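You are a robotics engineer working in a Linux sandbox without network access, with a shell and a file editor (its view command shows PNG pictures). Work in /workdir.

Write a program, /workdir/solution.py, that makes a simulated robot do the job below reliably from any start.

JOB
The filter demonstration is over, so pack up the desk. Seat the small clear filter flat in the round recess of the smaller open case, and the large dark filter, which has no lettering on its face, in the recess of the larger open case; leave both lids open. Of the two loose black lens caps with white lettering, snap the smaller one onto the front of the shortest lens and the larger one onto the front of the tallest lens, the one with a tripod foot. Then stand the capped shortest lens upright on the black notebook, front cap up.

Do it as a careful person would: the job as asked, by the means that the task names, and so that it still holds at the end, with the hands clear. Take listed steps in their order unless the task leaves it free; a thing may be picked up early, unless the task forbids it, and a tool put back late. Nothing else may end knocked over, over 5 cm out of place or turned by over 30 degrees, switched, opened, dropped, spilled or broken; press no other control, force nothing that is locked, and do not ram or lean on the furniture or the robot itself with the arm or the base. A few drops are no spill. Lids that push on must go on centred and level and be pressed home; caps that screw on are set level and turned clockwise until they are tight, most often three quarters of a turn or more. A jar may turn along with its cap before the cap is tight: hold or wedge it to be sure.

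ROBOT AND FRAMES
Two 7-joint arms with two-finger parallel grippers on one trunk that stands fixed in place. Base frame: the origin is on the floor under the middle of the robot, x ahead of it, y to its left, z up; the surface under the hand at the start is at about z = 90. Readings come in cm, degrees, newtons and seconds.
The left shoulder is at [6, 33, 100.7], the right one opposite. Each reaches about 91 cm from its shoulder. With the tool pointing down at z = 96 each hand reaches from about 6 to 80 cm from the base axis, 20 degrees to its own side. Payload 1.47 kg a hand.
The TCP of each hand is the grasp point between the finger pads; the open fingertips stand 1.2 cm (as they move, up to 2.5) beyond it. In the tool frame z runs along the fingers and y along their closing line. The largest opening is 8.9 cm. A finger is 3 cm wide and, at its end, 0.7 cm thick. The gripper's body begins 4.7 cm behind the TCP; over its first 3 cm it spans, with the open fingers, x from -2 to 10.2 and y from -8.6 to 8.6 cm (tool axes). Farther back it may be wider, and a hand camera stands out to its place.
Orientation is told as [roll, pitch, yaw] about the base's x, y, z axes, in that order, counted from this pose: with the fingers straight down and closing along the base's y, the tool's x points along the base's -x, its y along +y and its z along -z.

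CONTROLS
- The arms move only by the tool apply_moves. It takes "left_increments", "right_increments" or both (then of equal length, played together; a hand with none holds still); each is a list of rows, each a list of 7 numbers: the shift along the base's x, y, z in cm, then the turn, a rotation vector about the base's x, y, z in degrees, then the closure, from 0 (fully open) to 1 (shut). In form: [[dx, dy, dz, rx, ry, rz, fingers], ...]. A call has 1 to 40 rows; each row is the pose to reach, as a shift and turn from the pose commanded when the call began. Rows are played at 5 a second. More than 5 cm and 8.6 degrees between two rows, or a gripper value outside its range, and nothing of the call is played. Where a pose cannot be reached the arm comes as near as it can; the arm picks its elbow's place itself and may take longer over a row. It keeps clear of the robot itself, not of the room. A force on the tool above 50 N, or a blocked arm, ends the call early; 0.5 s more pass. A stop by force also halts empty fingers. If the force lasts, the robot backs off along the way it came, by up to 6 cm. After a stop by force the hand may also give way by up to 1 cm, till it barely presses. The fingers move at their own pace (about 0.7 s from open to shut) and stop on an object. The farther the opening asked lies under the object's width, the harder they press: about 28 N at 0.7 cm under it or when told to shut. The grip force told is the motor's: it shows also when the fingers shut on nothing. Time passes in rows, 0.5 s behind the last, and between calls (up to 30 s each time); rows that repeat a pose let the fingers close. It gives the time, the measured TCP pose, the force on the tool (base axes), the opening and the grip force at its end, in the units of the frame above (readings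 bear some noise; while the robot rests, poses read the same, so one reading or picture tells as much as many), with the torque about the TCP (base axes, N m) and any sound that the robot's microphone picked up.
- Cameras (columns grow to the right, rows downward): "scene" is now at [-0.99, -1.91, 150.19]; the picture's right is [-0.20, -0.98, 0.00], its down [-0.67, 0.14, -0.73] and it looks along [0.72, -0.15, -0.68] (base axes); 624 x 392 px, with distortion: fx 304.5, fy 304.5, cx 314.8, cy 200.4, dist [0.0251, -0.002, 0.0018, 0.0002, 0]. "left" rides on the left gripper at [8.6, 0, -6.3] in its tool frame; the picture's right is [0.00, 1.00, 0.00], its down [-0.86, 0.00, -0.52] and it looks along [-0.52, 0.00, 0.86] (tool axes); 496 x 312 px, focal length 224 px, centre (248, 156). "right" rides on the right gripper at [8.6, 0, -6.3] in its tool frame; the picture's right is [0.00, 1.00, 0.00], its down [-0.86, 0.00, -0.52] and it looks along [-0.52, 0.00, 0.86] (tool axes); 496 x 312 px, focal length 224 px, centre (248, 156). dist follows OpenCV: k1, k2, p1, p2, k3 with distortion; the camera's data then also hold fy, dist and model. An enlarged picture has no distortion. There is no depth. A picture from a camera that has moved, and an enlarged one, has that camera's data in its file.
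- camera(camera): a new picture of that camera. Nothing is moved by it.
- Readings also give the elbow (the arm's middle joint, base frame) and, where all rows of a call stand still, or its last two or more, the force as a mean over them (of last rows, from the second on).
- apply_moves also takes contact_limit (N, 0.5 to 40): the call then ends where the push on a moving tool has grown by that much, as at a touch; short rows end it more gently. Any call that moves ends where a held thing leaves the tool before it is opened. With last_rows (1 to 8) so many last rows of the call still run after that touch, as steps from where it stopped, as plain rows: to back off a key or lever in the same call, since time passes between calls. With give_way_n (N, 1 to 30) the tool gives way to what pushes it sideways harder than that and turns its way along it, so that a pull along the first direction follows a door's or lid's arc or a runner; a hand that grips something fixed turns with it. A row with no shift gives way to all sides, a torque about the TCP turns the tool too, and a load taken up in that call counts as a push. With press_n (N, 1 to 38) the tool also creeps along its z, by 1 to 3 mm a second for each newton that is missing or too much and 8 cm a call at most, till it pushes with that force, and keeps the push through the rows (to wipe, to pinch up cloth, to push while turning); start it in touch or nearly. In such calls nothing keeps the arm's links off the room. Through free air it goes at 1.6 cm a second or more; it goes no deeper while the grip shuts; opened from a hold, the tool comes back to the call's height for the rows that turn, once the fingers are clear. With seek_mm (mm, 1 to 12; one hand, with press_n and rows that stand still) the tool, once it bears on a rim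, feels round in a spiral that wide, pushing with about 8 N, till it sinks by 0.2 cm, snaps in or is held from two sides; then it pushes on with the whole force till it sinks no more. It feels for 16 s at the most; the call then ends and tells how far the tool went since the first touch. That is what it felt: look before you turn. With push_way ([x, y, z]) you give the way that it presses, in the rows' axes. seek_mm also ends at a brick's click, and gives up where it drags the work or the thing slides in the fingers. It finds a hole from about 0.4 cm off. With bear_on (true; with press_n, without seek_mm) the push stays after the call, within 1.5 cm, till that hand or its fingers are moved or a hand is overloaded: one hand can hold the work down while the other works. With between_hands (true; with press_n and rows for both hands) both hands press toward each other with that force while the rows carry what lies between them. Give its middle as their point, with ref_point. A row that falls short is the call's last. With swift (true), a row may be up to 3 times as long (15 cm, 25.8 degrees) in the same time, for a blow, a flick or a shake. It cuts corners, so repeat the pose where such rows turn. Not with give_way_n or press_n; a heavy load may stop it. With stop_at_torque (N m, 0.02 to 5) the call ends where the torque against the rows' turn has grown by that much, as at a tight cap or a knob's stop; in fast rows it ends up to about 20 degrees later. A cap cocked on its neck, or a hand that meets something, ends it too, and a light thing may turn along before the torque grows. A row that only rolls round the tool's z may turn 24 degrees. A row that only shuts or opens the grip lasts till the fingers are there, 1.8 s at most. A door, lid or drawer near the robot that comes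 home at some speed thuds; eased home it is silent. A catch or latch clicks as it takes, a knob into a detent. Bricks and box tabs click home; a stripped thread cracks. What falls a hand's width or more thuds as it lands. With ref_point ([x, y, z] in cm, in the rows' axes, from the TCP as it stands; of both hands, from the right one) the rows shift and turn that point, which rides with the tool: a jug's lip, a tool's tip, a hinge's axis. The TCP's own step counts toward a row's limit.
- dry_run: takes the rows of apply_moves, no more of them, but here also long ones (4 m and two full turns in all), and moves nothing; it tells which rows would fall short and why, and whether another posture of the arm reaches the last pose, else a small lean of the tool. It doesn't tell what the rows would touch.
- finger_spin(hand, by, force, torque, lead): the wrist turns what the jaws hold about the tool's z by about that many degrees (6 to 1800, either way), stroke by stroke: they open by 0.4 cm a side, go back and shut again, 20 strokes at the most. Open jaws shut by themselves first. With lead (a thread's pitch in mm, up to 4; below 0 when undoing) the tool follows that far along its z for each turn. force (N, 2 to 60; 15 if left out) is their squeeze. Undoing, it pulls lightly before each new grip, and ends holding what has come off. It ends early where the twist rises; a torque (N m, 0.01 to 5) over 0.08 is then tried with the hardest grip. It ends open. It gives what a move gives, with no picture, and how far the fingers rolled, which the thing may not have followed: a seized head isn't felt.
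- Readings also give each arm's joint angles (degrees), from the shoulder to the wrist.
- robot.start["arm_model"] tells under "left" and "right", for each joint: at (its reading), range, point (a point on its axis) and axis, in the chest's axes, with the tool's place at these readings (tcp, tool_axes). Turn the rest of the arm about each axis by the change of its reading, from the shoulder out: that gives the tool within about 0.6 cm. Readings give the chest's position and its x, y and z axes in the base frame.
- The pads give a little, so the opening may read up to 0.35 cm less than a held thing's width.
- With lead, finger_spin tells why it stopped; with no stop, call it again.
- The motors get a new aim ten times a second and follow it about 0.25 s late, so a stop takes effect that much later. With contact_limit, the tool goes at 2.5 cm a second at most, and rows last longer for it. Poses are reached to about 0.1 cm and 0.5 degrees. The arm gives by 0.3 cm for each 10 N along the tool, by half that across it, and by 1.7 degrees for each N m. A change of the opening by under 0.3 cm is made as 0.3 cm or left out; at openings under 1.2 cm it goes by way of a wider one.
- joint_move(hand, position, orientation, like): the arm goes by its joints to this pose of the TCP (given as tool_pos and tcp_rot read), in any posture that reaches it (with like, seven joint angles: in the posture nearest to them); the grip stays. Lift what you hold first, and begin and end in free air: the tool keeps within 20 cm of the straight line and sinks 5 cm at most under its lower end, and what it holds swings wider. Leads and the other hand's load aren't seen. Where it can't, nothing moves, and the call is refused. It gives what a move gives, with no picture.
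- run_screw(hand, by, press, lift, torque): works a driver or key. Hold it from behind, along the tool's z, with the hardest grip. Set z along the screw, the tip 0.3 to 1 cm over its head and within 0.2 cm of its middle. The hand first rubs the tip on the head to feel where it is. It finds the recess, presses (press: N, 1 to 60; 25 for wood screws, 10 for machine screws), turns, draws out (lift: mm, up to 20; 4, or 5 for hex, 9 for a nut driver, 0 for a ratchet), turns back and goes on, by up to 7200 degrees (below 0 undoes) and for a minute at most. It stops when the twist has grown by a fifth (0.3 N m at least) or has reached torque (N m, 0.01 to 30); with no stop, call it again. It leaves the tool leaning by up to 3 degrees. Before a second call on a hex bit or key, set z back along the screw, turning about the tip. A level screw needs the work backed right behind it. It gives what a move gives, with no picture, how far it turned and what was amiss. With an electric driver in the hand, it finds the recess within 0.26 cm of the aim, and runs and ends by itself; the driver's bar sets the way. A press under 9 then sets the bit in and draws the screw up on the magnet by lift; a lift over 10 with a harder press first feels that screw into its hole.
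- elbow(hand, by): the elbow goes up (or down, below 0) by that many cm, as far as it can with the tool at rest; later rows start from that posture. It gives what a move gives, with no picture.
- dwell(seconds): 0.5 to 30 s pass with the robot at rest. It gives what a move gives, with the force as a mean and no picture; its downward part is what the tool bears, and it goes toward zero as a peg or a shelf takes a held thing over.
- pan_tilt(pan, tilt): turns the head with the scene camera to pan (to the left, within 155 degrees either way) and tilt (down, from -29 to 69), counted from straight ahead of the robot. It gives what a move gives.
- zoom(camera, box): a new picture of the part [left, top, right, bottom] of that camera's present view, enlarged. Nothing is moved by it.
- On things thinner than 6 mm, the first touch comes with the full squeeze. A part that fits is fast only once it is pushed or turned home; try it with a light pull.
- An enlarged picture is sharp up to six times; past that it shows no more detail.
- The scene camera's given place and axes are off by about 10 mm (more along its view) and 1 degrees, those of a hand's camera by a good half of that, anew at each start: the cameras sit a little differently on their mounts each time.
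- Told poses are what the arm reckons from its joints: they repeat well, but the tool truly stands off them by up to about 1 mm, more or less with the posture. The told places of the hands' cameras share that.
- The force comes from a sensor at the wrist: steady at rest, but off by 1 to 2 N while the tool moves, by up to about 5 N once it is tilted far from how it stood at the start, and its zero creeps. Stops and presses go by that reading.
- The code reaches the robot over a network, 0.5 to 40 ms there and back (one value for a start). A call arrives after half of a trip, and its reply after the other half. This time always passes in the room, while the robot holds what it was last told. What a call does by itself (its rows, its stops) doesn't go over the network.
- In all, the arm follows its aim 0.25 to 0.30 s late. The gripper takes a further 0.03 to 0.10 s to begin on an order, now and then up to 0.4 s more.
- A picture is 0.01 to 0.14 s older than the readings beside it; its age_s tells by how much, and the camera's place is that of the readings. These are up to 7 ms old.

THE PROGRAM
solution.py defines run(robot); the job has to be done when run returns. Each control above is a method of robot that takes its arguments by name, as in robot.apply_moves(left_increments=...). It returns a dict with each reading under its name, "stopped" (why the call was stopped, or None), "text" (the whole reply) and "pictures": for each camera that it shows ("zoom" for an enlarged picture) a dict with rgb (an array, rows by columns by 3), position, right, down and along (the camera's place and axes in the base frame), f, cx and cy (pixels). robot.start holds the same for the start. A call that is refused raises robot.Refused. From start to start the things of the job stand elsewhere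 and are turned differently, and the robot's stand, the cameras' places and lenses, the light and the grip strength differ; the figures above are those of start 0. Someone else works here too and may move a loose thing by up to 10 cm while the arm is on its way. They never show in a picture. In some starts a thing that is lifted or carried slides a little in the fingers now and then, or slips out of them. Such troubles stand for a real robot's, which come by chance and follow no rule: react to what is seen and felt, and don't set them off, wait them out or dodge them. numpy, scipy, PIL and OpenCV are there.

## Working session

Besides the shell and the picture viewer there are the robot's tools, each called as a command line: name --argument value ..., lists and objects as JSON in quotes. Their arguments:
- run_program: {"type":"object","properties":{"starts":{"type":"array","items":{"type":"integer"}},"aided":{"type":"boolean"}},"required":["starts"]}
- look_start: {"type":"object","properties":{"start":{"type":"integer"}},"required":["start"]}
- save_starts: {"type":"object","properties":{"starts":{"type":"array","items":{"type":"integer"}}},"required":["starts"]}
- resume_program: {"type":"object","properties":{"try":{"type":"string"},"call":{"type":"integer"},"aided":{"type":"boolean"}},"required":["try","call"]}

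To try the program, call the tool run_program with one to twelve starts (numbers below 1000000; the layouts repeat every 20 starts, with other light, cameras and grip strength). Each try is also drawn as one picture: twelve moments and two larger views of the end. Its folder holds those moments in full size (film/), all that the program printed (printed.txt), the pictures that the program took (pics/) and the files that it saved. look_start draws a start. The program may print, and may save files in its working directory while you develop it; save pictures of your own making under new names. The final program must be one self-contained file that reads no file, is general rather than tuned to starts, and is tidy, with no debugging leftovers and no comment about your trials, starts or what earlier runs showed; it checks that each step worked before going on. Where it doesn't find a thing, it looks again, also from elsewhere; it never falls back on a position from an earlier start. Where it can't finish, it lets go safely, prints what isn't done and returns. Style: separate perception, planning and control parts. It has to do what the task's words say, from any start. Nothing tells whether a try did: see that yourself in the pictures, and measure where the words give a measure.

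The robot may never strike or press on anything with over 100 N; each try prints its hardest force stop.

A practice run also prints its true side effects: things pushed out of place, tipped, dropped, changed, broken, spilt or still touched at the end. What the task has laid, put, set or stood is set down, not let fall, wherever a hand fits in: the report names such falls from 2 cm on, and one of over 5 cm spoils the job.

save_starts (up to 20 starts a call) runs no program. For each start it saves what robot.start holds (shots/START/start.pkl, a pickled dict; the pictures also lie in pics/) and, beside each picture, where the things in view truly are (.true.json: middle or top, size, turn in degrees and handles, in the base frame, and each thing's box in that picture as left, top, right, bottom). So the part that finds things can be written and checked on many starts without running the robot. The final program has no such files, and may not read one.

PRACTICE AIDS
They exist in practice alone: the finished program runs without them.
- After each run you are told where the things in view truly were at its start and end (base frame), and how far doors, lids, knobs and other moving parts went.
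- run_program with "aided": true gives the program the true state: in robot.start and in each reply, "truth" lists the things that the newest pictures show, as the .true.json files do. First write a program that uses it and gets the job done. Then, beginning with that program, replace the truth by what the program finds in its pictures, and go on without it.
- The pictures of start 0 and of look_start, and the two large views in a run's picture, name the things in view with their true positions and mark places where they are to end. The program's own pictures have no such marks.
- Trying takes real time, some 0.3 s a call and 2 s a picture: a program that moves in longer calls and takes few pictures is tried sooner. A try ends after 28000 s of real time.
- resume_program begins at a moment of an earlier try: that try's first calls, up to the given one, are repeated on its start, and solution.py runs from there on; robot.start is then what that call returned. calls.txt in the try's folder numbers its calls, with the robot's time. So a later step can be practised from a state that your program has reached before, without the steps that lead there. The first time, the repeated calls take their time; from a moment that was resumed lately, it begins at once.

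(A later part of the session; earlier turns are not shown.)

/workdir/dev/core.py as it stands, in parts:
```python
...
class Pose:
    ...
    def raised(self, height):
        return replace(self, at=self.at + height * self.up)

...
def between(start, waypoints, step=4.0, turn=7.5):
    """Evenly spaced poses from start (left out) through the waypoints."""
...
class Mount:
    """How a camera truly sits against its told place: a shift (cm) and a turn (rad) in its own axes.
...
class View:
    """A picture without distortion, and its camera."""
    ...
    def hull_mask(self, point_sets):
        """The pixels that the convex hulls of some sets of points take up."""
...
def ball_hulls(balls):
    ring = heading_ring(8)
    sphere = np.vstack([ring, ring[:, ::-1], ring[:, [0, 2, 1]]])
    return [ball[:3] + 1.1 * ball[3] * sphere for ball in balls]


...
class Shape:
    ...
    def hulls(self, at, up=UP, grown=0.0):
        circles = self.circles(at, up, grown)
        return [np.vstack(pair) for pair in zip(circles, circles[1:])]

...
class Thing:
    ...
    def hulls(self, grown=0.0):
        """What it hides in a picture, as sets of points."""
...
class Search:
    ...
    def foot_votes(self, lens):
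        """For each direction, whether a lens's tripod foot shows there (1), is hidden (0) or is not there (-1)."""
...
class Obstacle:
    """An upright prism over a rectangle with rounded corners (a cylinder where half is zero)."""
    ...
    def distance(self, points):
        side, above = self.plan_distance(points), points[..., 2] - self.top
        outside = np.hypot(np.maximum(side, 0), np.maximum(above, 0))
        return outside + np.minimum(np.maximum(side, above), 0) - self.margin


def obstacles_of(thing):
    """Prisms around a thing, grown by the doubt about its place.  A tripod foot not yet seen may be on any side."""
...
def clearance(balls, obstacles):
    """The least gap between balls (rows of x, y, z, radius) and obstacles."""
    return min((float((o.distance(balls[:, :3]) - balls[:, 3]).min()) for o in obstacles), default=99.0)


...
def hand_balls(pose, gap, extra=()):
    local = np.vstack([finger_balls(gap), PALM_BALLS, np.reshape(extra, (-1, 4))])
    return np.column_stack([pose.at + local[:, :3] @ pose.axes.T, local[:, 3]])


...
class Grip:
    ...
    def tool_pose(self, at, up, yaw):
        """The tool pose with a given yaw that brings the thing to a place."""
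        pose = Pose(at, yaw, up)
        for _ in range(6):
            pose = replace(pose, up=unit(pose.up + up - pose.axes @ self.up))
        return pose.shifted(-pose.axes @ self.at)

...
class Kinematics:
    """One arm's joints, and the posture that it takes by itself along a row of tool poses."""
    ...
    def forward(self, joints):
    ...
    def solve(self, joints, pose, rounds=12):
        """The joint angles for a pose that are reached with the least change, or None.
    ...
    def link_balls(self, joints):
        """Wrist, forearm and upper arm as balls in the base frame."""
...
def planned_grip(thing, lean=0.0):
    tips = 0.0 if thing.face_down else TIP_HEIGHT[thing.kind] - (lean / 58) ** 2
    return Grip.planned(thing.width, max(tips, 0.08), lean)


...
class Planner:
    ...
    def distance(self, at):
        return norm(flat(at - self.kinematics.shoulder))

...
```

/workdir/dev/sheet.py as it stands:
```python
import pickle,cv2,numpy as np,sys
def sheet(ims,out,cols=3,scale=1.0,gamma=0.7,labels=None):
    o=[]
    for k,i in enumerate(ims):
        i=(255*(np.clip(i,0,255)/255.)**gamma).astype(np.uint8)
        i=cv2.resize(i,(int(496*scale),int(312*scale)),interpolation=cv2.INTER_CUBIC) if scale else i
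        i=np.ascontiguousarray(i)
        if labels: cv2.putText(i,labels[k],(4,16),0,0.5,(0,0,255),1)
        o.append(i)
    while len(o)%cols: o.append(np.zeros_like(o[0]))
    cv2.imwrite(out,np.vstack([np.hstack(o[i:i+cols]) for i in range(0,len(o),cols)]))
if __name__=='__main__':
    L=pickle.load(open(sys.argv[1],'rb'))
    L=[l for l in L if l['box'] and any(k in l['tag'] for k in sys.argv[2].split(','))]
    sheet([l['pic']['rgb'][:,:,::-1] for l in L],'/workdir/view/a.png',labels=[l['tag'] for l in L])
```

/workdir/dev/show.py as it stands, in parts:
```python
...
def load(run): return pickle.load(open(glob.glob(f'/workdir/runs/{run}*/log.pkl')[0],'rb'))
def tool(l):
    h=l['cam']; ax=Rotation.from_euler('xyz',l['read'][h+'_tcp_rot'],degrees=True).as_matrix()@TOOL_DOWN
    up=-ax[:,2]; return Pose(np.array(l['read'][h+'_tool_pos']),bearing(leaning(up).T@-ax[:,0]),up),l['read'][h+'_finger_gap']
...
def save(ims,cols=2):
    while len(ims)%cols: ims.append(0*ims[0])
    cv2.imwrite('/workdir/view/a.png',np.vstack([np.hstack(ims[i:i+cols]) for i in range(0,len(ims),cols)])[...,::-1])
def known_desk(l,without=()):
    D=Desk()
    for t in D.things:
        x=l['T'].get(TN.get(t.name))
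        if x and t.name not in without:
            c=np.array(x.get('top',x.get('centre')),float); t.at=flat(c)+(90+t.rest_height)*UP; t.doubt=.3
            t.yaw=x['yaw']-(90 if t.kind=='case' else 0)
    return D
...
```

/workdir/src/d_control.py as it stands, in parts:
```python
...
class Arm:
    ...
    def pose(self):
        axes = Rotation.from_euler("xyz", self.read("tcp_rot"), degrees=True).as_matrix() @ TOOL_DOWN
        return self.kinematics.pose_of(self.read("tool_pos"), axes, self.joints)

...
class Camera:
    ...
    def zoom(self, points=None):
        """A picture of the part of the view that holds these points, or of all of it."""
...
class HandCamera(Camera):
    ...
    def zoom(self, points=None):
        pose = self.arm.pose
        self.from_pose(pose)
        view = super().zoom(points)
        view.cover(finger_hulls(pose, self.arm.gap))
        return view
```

View /workdir/runs/049_start1032/film.png

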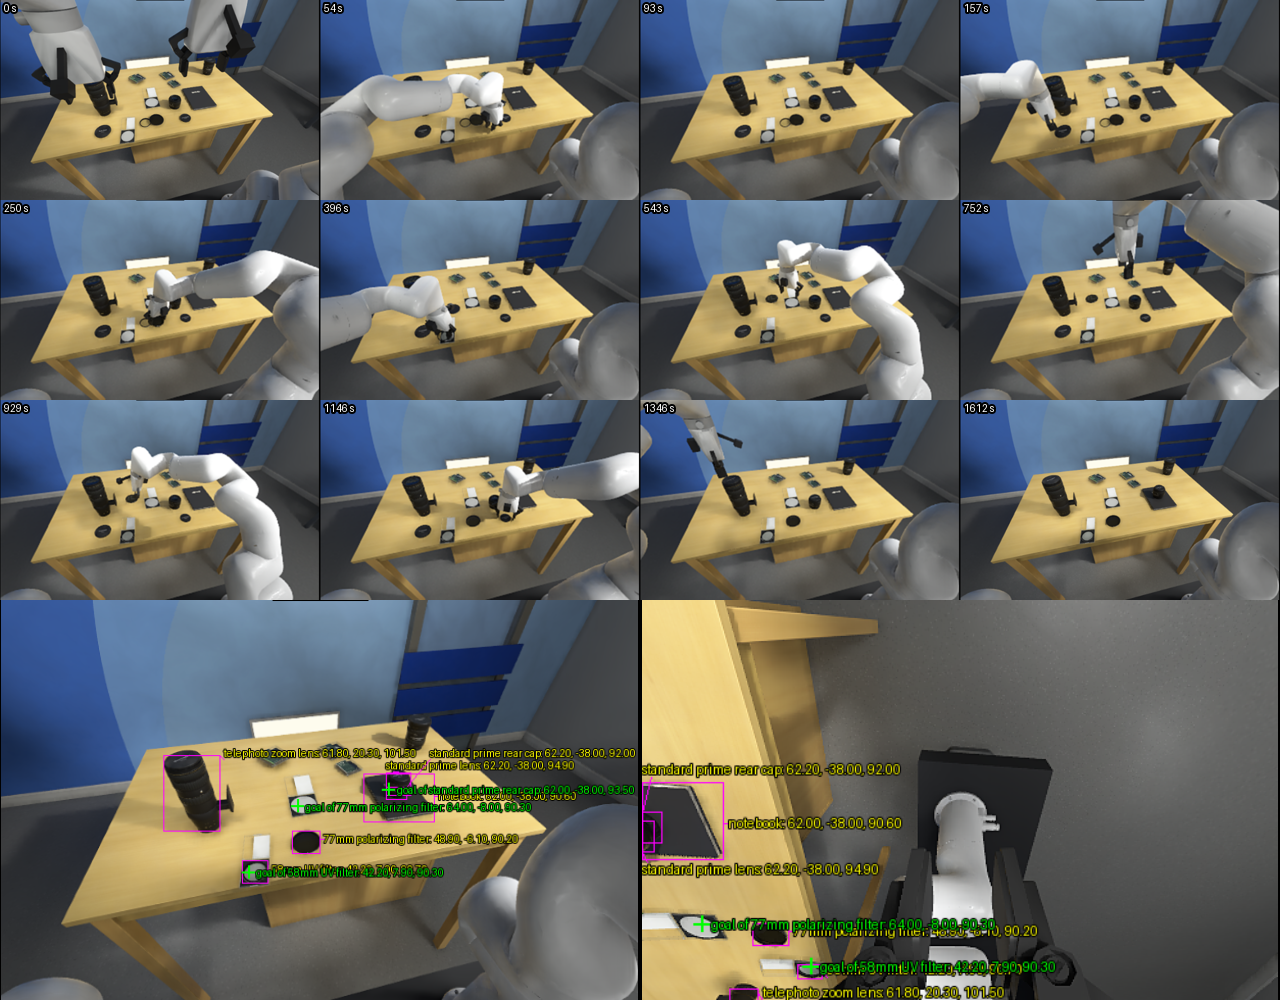

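```bash
cd /workdir/dev; cat aid.py | head -60; cat > k1032.py <<'E'
from show import *
import pickle
for run in ('049_start1032','049_start1038'):
    L=load(run); last=None
    for i,l in enumerate(L):
        t=l['T'].get('telephoto zoom lens'); c=(t['centre'],t['yaw']) if t else None
        if c!=last: print(run,i+1,l['read'].get('time_s'),c,l['cam'],l['by'][-3:]); last=c
L=load('049_start1032')
for n in (68,78,108,139,147,149):
    r=L[n-1]['read']; print(n,r['left_tool_pos'],r['left_tcp_rot'],r['left_joint angles'],r['left_elbow'])
st=pickle.load(open('/workdir/shots/12/start.pkl','rb')); print(st['arm_model']['left']['range'])
E
python3 k1032.py
```

```text
from core import *
import pickle
class Rec:
    """wraps the robot: keeps the truth and every picture"""
    def __init__(s,robot):
        s.r=robot; s.start=robot.start; s.Refused=robot.Refused; s.T={}; s.log=[]; s.last={}; s.tag=''; s.take(robot.start)
    def take(s,r):
        for t in r.get('truth') or []: s.T[t['name']]={**s.T.get(t['name'],{}),**t}
        s.last.update({k:v for k,v in r.items() if k not in('pictures','truth','text')})
    def __getattr__(s,n):
        def f(**kw):
            r=getattr(s.r,n)(**kw); s.take(r)
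            for c,p in r['pictures'].items():
                s.log.append(dict(tag=s.tag,cam=kw.get('camera',c),box=kw.get('box'),pic=p,read=dict(s.last),T=dict(s.T)))
            return r
        return f
    def save(s,n='log.pkl'): pickle.dump(s.log,open(n,'wb'))
    def c(s,n): t=s.T[n]; return np.array(t.get('centre',t.get('top')),float)
NAMES=dict(uv='58mm UV filter',pol='77mm polarizing filter',c58='58mm UV filter case',c77='77mm polarizing filter case',prime='standard prime lens',tele='telephoto zoom lens',cap58='standard prime front cap',cap77='telephoto zoom front cap',book='notebook')
def true_obstacles(rec):
    t=rec.c(NAMES['tele']); yaw=rec.T[NAMES['tele']]['yaw']
    return [Obstacle(t,113,4.4),Obstacle(t+5.8*heading(yaw),104.5,0.3,(2,2),yaw),Obstacle(rec.c(NAMES['prime']),97,3.8)]
def zoom_at(link,cam,pose,c,w):
    ax=pose.axes; pos=pose.at+ax@[8.6,0,-6.3]; r=ax@[0,1,0]; d=ax@[-.856,0,-.517]; a=ax@[-.517,0,.856]
    v=c-pos; z=v@a; u,vv=248+224.3*(v@r)/z,156+224.3*(v@d)/z; w=w*224.3/z; hh=w*312/496
    box=[max(0,int(u-w)),max(0,int(vv-hh)),min(496,int(u+w)),min(312,int(vv+hh))]
    return link.call('zoom',camera=cam,box=box)['pictures']['zoom']
def park(arm):
    k=arm.kinematics; s=1 if arm.side=='left' else -1
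    at=k.shoulder+heading(s*85)*30; at[2]=126
    p=Pose(at,k.plain_yaw(at))
    if arm.aim.at[2]<122:
        at=arm.aim.at; d=flat(at-k.shoulder)
        arm.move(arm.aim.at_height(max(at[2],104)), Pose(flat(k.shoulder)+unit(d)*min(norm(d),48)+UP*123,arm.aim.yaw))
    arm.swing(p,k.elbow_up(p))
def ready(arm,goal):
    k=arm.kinematics; d=flat(goal.at-k.shoulder); at=flat(k.shoulder)+unit(d)*np.clip(norm(d),25,46)+UP*123
    p=Pose(at,goal.yaw); arm.swing(p,k.elbow_up(p))
049_start1032 1 11.1 ([62.0, 20.0, 101.5], -90.0) scene ['get_bearings', 'survey', 'look_with_head']
049_start1032 69 612.7 ([61.9, 20.1, 101.5], -90.0) right ['look_around', 'picture', 'zoom']
049_start1032 79 701.2 ([61.9, 20.2, 101.5], -91.0) right ['look_around', 'picture', 'zoom']
049_start1032 99 883.6 ([61.8, 20.3, 101.5], -91.0) right ['look_around', 'picture', 'zoom']
049_start1038 1 10.8 ([52.0, 15.0, 101.5], -90.0) scene ['get_bearings', 'survey', 'look_with_head']
049_start1038 106 1007.0 ([52.3, 15.2, 101.5], -90.0) right ['look_around', 'picture', 'zoom']
68 [65.36, 0.28, 97.66] [0.2, 0.0, 145.9] [23.4, 50.0, 13.3, 42.3, -9.9, 88.5, -1.8] [29.1, 21.7, 115.6]
78 [65.4, 0.37, 97.59] [0.1, 0.0, 146.0] [28.1, 49.3, 1.5, 42.8, -1.1, 87.8, -4.8] [28.52, 20.81, 115.8]
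108 [65.34, 0.36, 97.68] [0.0, 0.0, 146.0] [28.8, 49.2, 0.2, 42.9, -0.1, 87.9, -5.1] [28.5, 20.71, 115.89]
139 [59.89, 20.71, 117.6] [0.0, -0.2, 167.2] [13.9, 25.1, -1.9, 48.2, 0.9, 106.9, -0.4] [22.7, 29.01, 125.01]
147 [59.8, 20.43, 117.64] [0.0, -0.1, 177.4] [11.8, 24.9, 2.2, 48.4, -0.9, 106.8, 11.0] [22.69, 29.29, 125.1]
149 [56.04, 22.94, 121.63] [-0.2, -0.2, -132.7] [13.7, 18.9, -3.7, 50.0, 1.4, 111.4, 58.0] [20.09, 29.9, 126.68]
[[-175.0, 175.0], [-116.0, 118.0], [-175.0, 175.0], [-3.0, 181.0], [-175.0, 175.0], [-95.0, 178.0], [-175.0, 175.0]]
```

```bash
cd /workdir/dev; cat > k1032.py <<'E'
from show import *
L=load('049_start1032')
st=pickle.load(open('/workdir/shots/12/start.pkl','rb'))
K=Kinematics(st['arm_model']['left'],st['chest position'],st['chest axes'])
D=known_desk(L[67]); t=D['tall lens']; t.foot_votes[90]=2; t.doubt=0.1; t.yaw=-90
df=D['dark filter']; print(df.at)
g=planned_grip(df,8); pose=g.tool_pose(df.at,UP,166); print(pose)
for n in (68,78,108):
    j=np.array(L[n-1]['read']['left_joint angles']); start=tool(L[n-1])[0]
    for p in between(start,[pose.raised(5.7),pose.raised(3.4),pose.raised(-.4)],1.0): j=K.solve(j,p)
    b=K.link_balls(j); o=obstacles_of(t); print(n,j.round(1),[round(clearance(b,[x]),2) for x in o],[round(clearance(hand_balls(p,8.9),[x]),2) for x in o])
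    pts=K.forward(j)[0]; print(pts.round(1))
E
python3 k1032.py; awk '$2>580 && $2<602' /workdir/runs/049_start1032/calls.txt; cat exp_back.py | head -30
```

```text
[70.4  4.1 90. ]
Pose(at=array([70.95035054,  3.9627822 , 92.17080449]), yaw=166, up=array([-0.13503907,  0.03366902,  0.99026807]))
68 [19.5 47.9  9.4 57.3 -9.2 67.5 14.3] [0.17, 12.82, 6.92, 14.94] [7.15, 4.51, 3.71, 7.86]
[[  6.   33.  100.7]
 [  6.   33.  100.7]
 [ 26.5  25.7 120.3]
 [ 29.5  23.8 116.5]
 [ 61.    8.4 115.2]
 [ 61.    8.4 115.2]
 [ 69.    4.5 106.6]]
78 [25.9 47.6 -2.5 57.4  0.4 67.1 10.2] [0.64, 12.78, 6.9, 15.14] [7.15, 4.51, 3.71, 7.86]
[[  6.   33.  100.7]
 [  6.   33.  100.7]
 [ 25.5  23.6 120.4]
 [ 28.8  22.2 116.6]
 [ 60.8   7.9 115.2]
 [ 60.8   7.9 115.2]
 [ 69.    4.5 106.6]]
108 [26.6 47.7 -3.8 57.4  1.5 67.1  9.7] [0.69, 12.78, 6.9, 15.16] [7.15, 4.51, 3.71, 7.86]
[[  6.   33.  100.7]
 [  6.   33.  100.7]
 [ 25.4  23.3 120.4]
 [ 28.7  22.  116.5]
 [ 60.8   7.8 115.2]
 [ 60.8   7.8 115.2]
 [ 69.    4.5 106.6]]
351 580.5 s joint_move
352 584.7 s apply_moves
353 584.7 s zoom
354 585.6 s apply_moves
355 588.0 s apply_moves
356 588.9 s apply_moves
357 593.5 s apply_moves
358 594.5 s apply_moves
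359 595.6 s apply_moves
360 596.9 s apply_moves
361 597.8 s apply_moves
362 598.7 s apply_moves
"""practice main: the checks fail on purpose once or twice, to try taking things back"""
from trace_run import *
def main(rec):
    J=core.Job(rec); D=J.desk; H=core.Hand; n={}
    fr,sn,cs=H.feel_riding,H.snap,core.Job.check_stand
    def count(t): n[t.name]=n.get(t.name,0)+1; return n[t.name]
    def riding(self,disc,case):
        r=fr(self,disc,case); k=count(disc)
        if k==2: raise Trouble('test: left in the case')
        return 1.0 if k==1 else r
    def snap(self,cap,lens):
        k=count(cap)
        if k>2: return sn(self,cap,lens)
        cap.at=flat(cap.at)+seat_of(lens)[0][2]*UP; cap.up=UP
        met=self.touch_down(cap.top,UP,TOUCH_GAP); cap.at=cap.at+met*UP; self.arm.move(self.arm.aim.raised(1.5),step=.5)
        if k==2: raise Trouble('test: left on the lens')
        return False
    H.feel_riding,H.snap=riding,snap
    J.do(); J.head.zoom()
```

```bash
cd /workdir; cat > solution.py <<'E'
import sys; sys.path.insert(0,'/workdir/dev')
import pickle, numpy as np
def run(robot):
    out=[]
    r=robot.zoom(camera='scene',box=[0,0,624,392]); out.append(r)
    r=robot.zoom(camera='scene',box=[80,30,400,231]); out.append(r)
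    r=robot.dwell(seconds=0.5); print(r['text'][:900])
    pickle.dump((dict(robot.start),out,r),open('dump.pkl','wb'))
E
```

```text
(no output)
```

resume_program --try "049_start1032" --call 357 --aided true

```text
start 1032: the program ran to its end; ended at 594 s after 3 calls; force stops 0; side effects: tele is still touched; picture: runs/050_start1032/film.png
truly, at the start (base frame, cm): 58mm UV filter middle [48.7, -1.8, 90.3], turned -75.0 degrees; 58mm UV filter case top [42.2, 7.9, 90.3], turned 84.0 degrees; 77mm polarizing filter middle [49.0, -8.0, 90.6], turned -90.0 degrees; 77mm polarizing filter case top [64.0, -8.0, 90.3], turned 90.0 degrees; standard prime lens middle [58.0, -21.0, 93.6], turned -90.0 degrees; telephoto zoom lens middle [62.0, 20.0, 101.5], turned -90.0 degrees; standard prime rear cap middle [58.0, -21.0, 90.7], turned -90.0 degrees; notebook middle [62.0, -38.0, 90.6], turned -90.0 degrees; telephoto lens focus ring middle [62.0, 20.0, 107.3], turned to 0.0 degrees (shut 0.0, open 110.0); 58mm UV filter case middle [42.2, 7.9, 90.4], turned 84.0 degrees; telephoto lens zoom ring middle [62.0, 20.0, 102.5], turned to 0.0 degrees (shut 0.0, open 80.0); telephoto zoom front cap middle [48.0, 20.0, 90.4], turned -90.0 degrees; 58mm UV filter case lid middle [50.0, 7.1, 90.5], turned to 175.0 degrees (shut 0.0, open 175.0); tripod collar middle [62.0, 18.6, 97.2], turned to 0.0 degrees (shut 0.0, open 90.0)
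truly, at the end (base frame, cm): 58mm UV filter middle [42.2, 7.9, 90.7], turned -72.0 degrees; 58mm UV filter case top [42.2, 7.9, 90.3], turned 84.0 degrees; 77mm polarizing filter middle [70.4, 4.1, 90.2], turned -72.0 degrees; 77mm polarizing filter case top [64.0, -8.0, 90.3], turned 90.0 degrees; standard prime lens middle [58.0, -21.0, 93.6], turned -90.0 degrees; telephoto zoom lens middle [62.0, 20.0, 101.5], turned -90.0 degrees; standard prime rear cap middle [58.0, -21.0, 90.7], turned -90.0 degrees; notebook middle [62.0, -38.0, 90.6], turned -90.0 degrees; 77mm polarizer ring middle [70.4, 4.1, 90.6], turned to -12.8 degrees (shut 0.0, open 360.0); 77mm polarizing filter case lid middle [73.8, -8.0, 90.6], turned to 175.0 degrees (shut 0.0, open 175.0); 77mm polarizing filter case middle [64.0, -8.0, 90.4], turned 90.0 degrees; tripod collar middle [62.0, 18.6, 97.2], turned to -0.0 degrees (shut 0.0, open 90.0); telephoto zoom rear cap middle [62.0, 20.0, 90.7], turned -90.0 degrees; 58mm polarizing filter middle [90.7, -1.3, 91.9], turned -28.0 degrees; 58mm polarizing filter case middle [90.7, -1.3, 91.7], turned -53.0 degrees; 58mm polarizer ring middle [90.7, -1.3, 92.3], turned to 0.0 degrees (shut 0.0, open 360.0)
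truly, parts that move: telephoto lens focus ring turns from 0 (shut) to 110 (open) degrees: 0 at the start, 0 to 0 on the way, 0 at the end; telephoto lens zoom ring turns from 0 (shut) to 80 (open) degrees: 0 at the start, 0 to 0 on the way, 0 at the end; 58mm UV filter case lid turns from 0 (shut) to 175 (open) degrees: 175 at the start, 175 to 175 on the way, 175 at the end; tripod collar turns from 0 (shut) to 90 (open) degrees: 0 at the start, 0 to 0 on the way, -0 at the end; standard lens focus ring turns from 0 (shut) to 110 (open) degrees: 0 at the start, 0 to 0 on the way, 0 at the end; 77mm polarizer ring turns from 0 (shut) to 360 (open) degrees: 0 at the start, -13.3 to 0 on the way, -12.8 at the end; 77mm polarizing filter case lid turns from 0 (shut) to 175 (open) degrees: 175 at the start, 175 to 175 on the way, 175 at the end; 58mm neutral density filter case lid turns from 0 (shut) to 175 (open) degrees: -0 at the start, -0 to -0 on the way, -0 at the end
time_s: 594.5
left_tool_pos: [71.29, 3.92, 91.71]
left_tcp_rot: [-0.1, 8.4, 165.7]
left_force: [-0.1, 0.7, 0.3]
left_mean force: [0.01, 0.65, 0.3]
left_ft_torque: [-0.1, 0.0, 0.0]
left_finger_gap: 8.89
left_gripper_force: 0.0
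left_joint angles: [19.7, 48.4, 9.1, 56.8, -9.2, 67.1, 13.9]
left_elbow: [29.61, 23.71, 116.31]
right_tool_pos: [8.62, -62.91, 125.98]
right_tcp_rot: [0.0, 0.0, 95.2]
right_force: [-0.2, -0.7, 0.2]
right_mean force: [-0.2, -0.6, 0.15]
right_ft_torque: [0.1, -0.03, 0.0]
right_finger_gap: 8.89
right_gripper_force: 0.0
right_joint angles: [-85.2, -21.6, 0.2, 88.1, 0.0, 113.5, -0.2]
right_elbow: [5.48, -27.09, 129.89]
the left forearm leant on something, up to 13 N
chest position: [-0.03, -0.03, 100.7]
chest axes: [[1.0, 0.0, 0.0003], [0.0, 1.0, 0.0001], [-0.0003, -0.0001, 1.0]]
head pan, tilt: [-12.4, 42.6]
```

```bash
cd /workdir/dev; cat > k50.py <<'E'
from show import *
st0,out,r=pickle.load(open('/workdir/runs/050_start1032/dump.pkl','rb'))
print([k for k in r], [k for k in st0]); print({k:v for k,v in st0.items() if k in('stopped','text')})
st=pickle.load(open('/workdir/shots/12/start.pkl','rb'))
K=Kinematics(st['arm_model']['left'],r['chest position'],r['chest axes'])
j=np.array(r['left_joint angles']); b=K.link_balls(j); print(K.forward(j)[2], K.forward(j)[0].round(1))
o=Obstacle(np.array([62,20,90.]),112.2,4.25); d=o.distance(b[:,:3])-b[:,3]; i=np.argsort(d)[:5]; print(i,d[i].round(2),b[i].round(1))
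p=out[1]['pictures']['zoom']; v=View(p,Mount(p)); k=2
im=cv2.resize(np.uint8(p['rgb']),None,fx=k,fy=k,interpolation=cv2.INTER_CUBIC)
m=cv2.resize(v.hull_mask(ball_hulls(b/np.array([1,1,1,1.1]))),None,fx=k,fy=k)
cv2.drawContours(im,cv2.findContours(m,cv2.RETR_EXTERNAL,cv2.CHAIN_APPROX_NONE)[0],-1,(255,0,0),1)
m=cv2.resize(v.hull_mask(TALL_LENS.hulls(np.array([62,20,90.]))),None,fx=k,fy=k)
cv2.drawContours(im,cv2.findContours(m,cv2.RETR_EXTERNAL,cv2.CHAIN_APPROX_NONE)[0],-1,(0,255,0),1)
save([im],1)
E
python3 k50.py
```

```text
['stopped', 'text', 'time_s', 'left_tool_pos', 'left_tcp_rot', 'left_force', 'left_mean force', 'left_ft_torque', 'left_finger_gap', 'left_gripper_force', 'left_joint angles', 'left_elbow', 'right_tool_pos', 'right_tcp_rot', 'right_force', 'right_mean force', 'right_ft_torque', 'right_finger_gap', 'right_gripper_force', 'right_joint angles', 'right_elbow', 'the left forearm leant on something, up to 13 N', 'chest position', 'chest axes', 'head pan, tilt', 'truth', 'pictures'] ['stopped', 'text', 'time_s', 'left_tool_pos', 'left_tcp_rot', 'left_force', 'left_ft_torque', 'left_finger_gap', 'left_gripper_force', 'left_joint angles', 'left_elbow', 'right_tool_pos', 'right_tcp_rot', 'right_force', 'right_ft_torque', 'right_finger_gap', 'right_gripper_force', 'right_joint angles', 'right_elbow', "left joints allow a turn about the tool's z of", 'the left forearm leant on something, up to 12 N', 'chest position', 'chest axes', 'head pan, tilt', 'truth', 'pictures', 'arm_model']
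{'stopped': None, 'text': "time_s: 593.5\nleft_tool_pos: [71.26, 3.9, 91.7]\nleft_tcp_rot: [-0.2, 8.4, 165.7]\nleft_force: [0.1, 0.6, 0.3]\nleft_ft_torque: [-0.07, 0.04, 0.01]\nleft_finger_gap: 8.89\nleft_gripper_force: 0.1\nleft_joint angles: [19.7, 48.4, 9.1, 56.8, -9.2, 67.2, 13.9]\nleft_elbow: [29.61, 23.71, 116.31]\nright_tool_pos: [8.62, -62.91, 125.98]\nright_tcp_rot: [0.0, 0.0, 95.2]\nright_force: [-0.4, -0.6, 0.2]\nright_ft_torque: [0.1, -0.05, 0.0]\nright_finger_gap: 8.89\nright_gripper_force: 0.1\nright_joint angles: [-85.2, -21.6, 0.2, 88.1, 0.0, 113.5, -0.2]\nright_elbow: [5.48, -27.09, 129.89]\nleft joints allow a turn about the tool's z of: [200.0, -170.0]\nthe left forearm leant on something, up to 12 N\nchest position: [-0.03, -0.03, 100.7]\nchest axes: [[1.0, 0.0, 0.0003], [0.0, 1.0, 0.0001], [-0.0003, -0.0001, 1.0]]\nhead pan, tilt: [-12.4, 42.6]"}
[71.22658703  3.80827025 91.69770272] [[  6.   33.  100.7]
 [  6.   33.  100.7]
 [ 26.6  25.6 120.2]
 [ 29.6  23.6 116.3]
 [ 61.1   8.3 115. ]
 [ 61.1   8.3 115. ]
 [ 69.1   4.3 106.5]]
[ 7  4 10 13  6] [0.59 1.04 1.08 2.27 3.23] [[ 60.1  12.7 116.    4.4]
 [ 62.7  11.3 115.2   4.3]
 [ 57.4  14.1 116.7   4.5]
 [ 54.7  15.5 117.5   4.6]
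 [ 58.4   9.6 115.8   4.4]]
```

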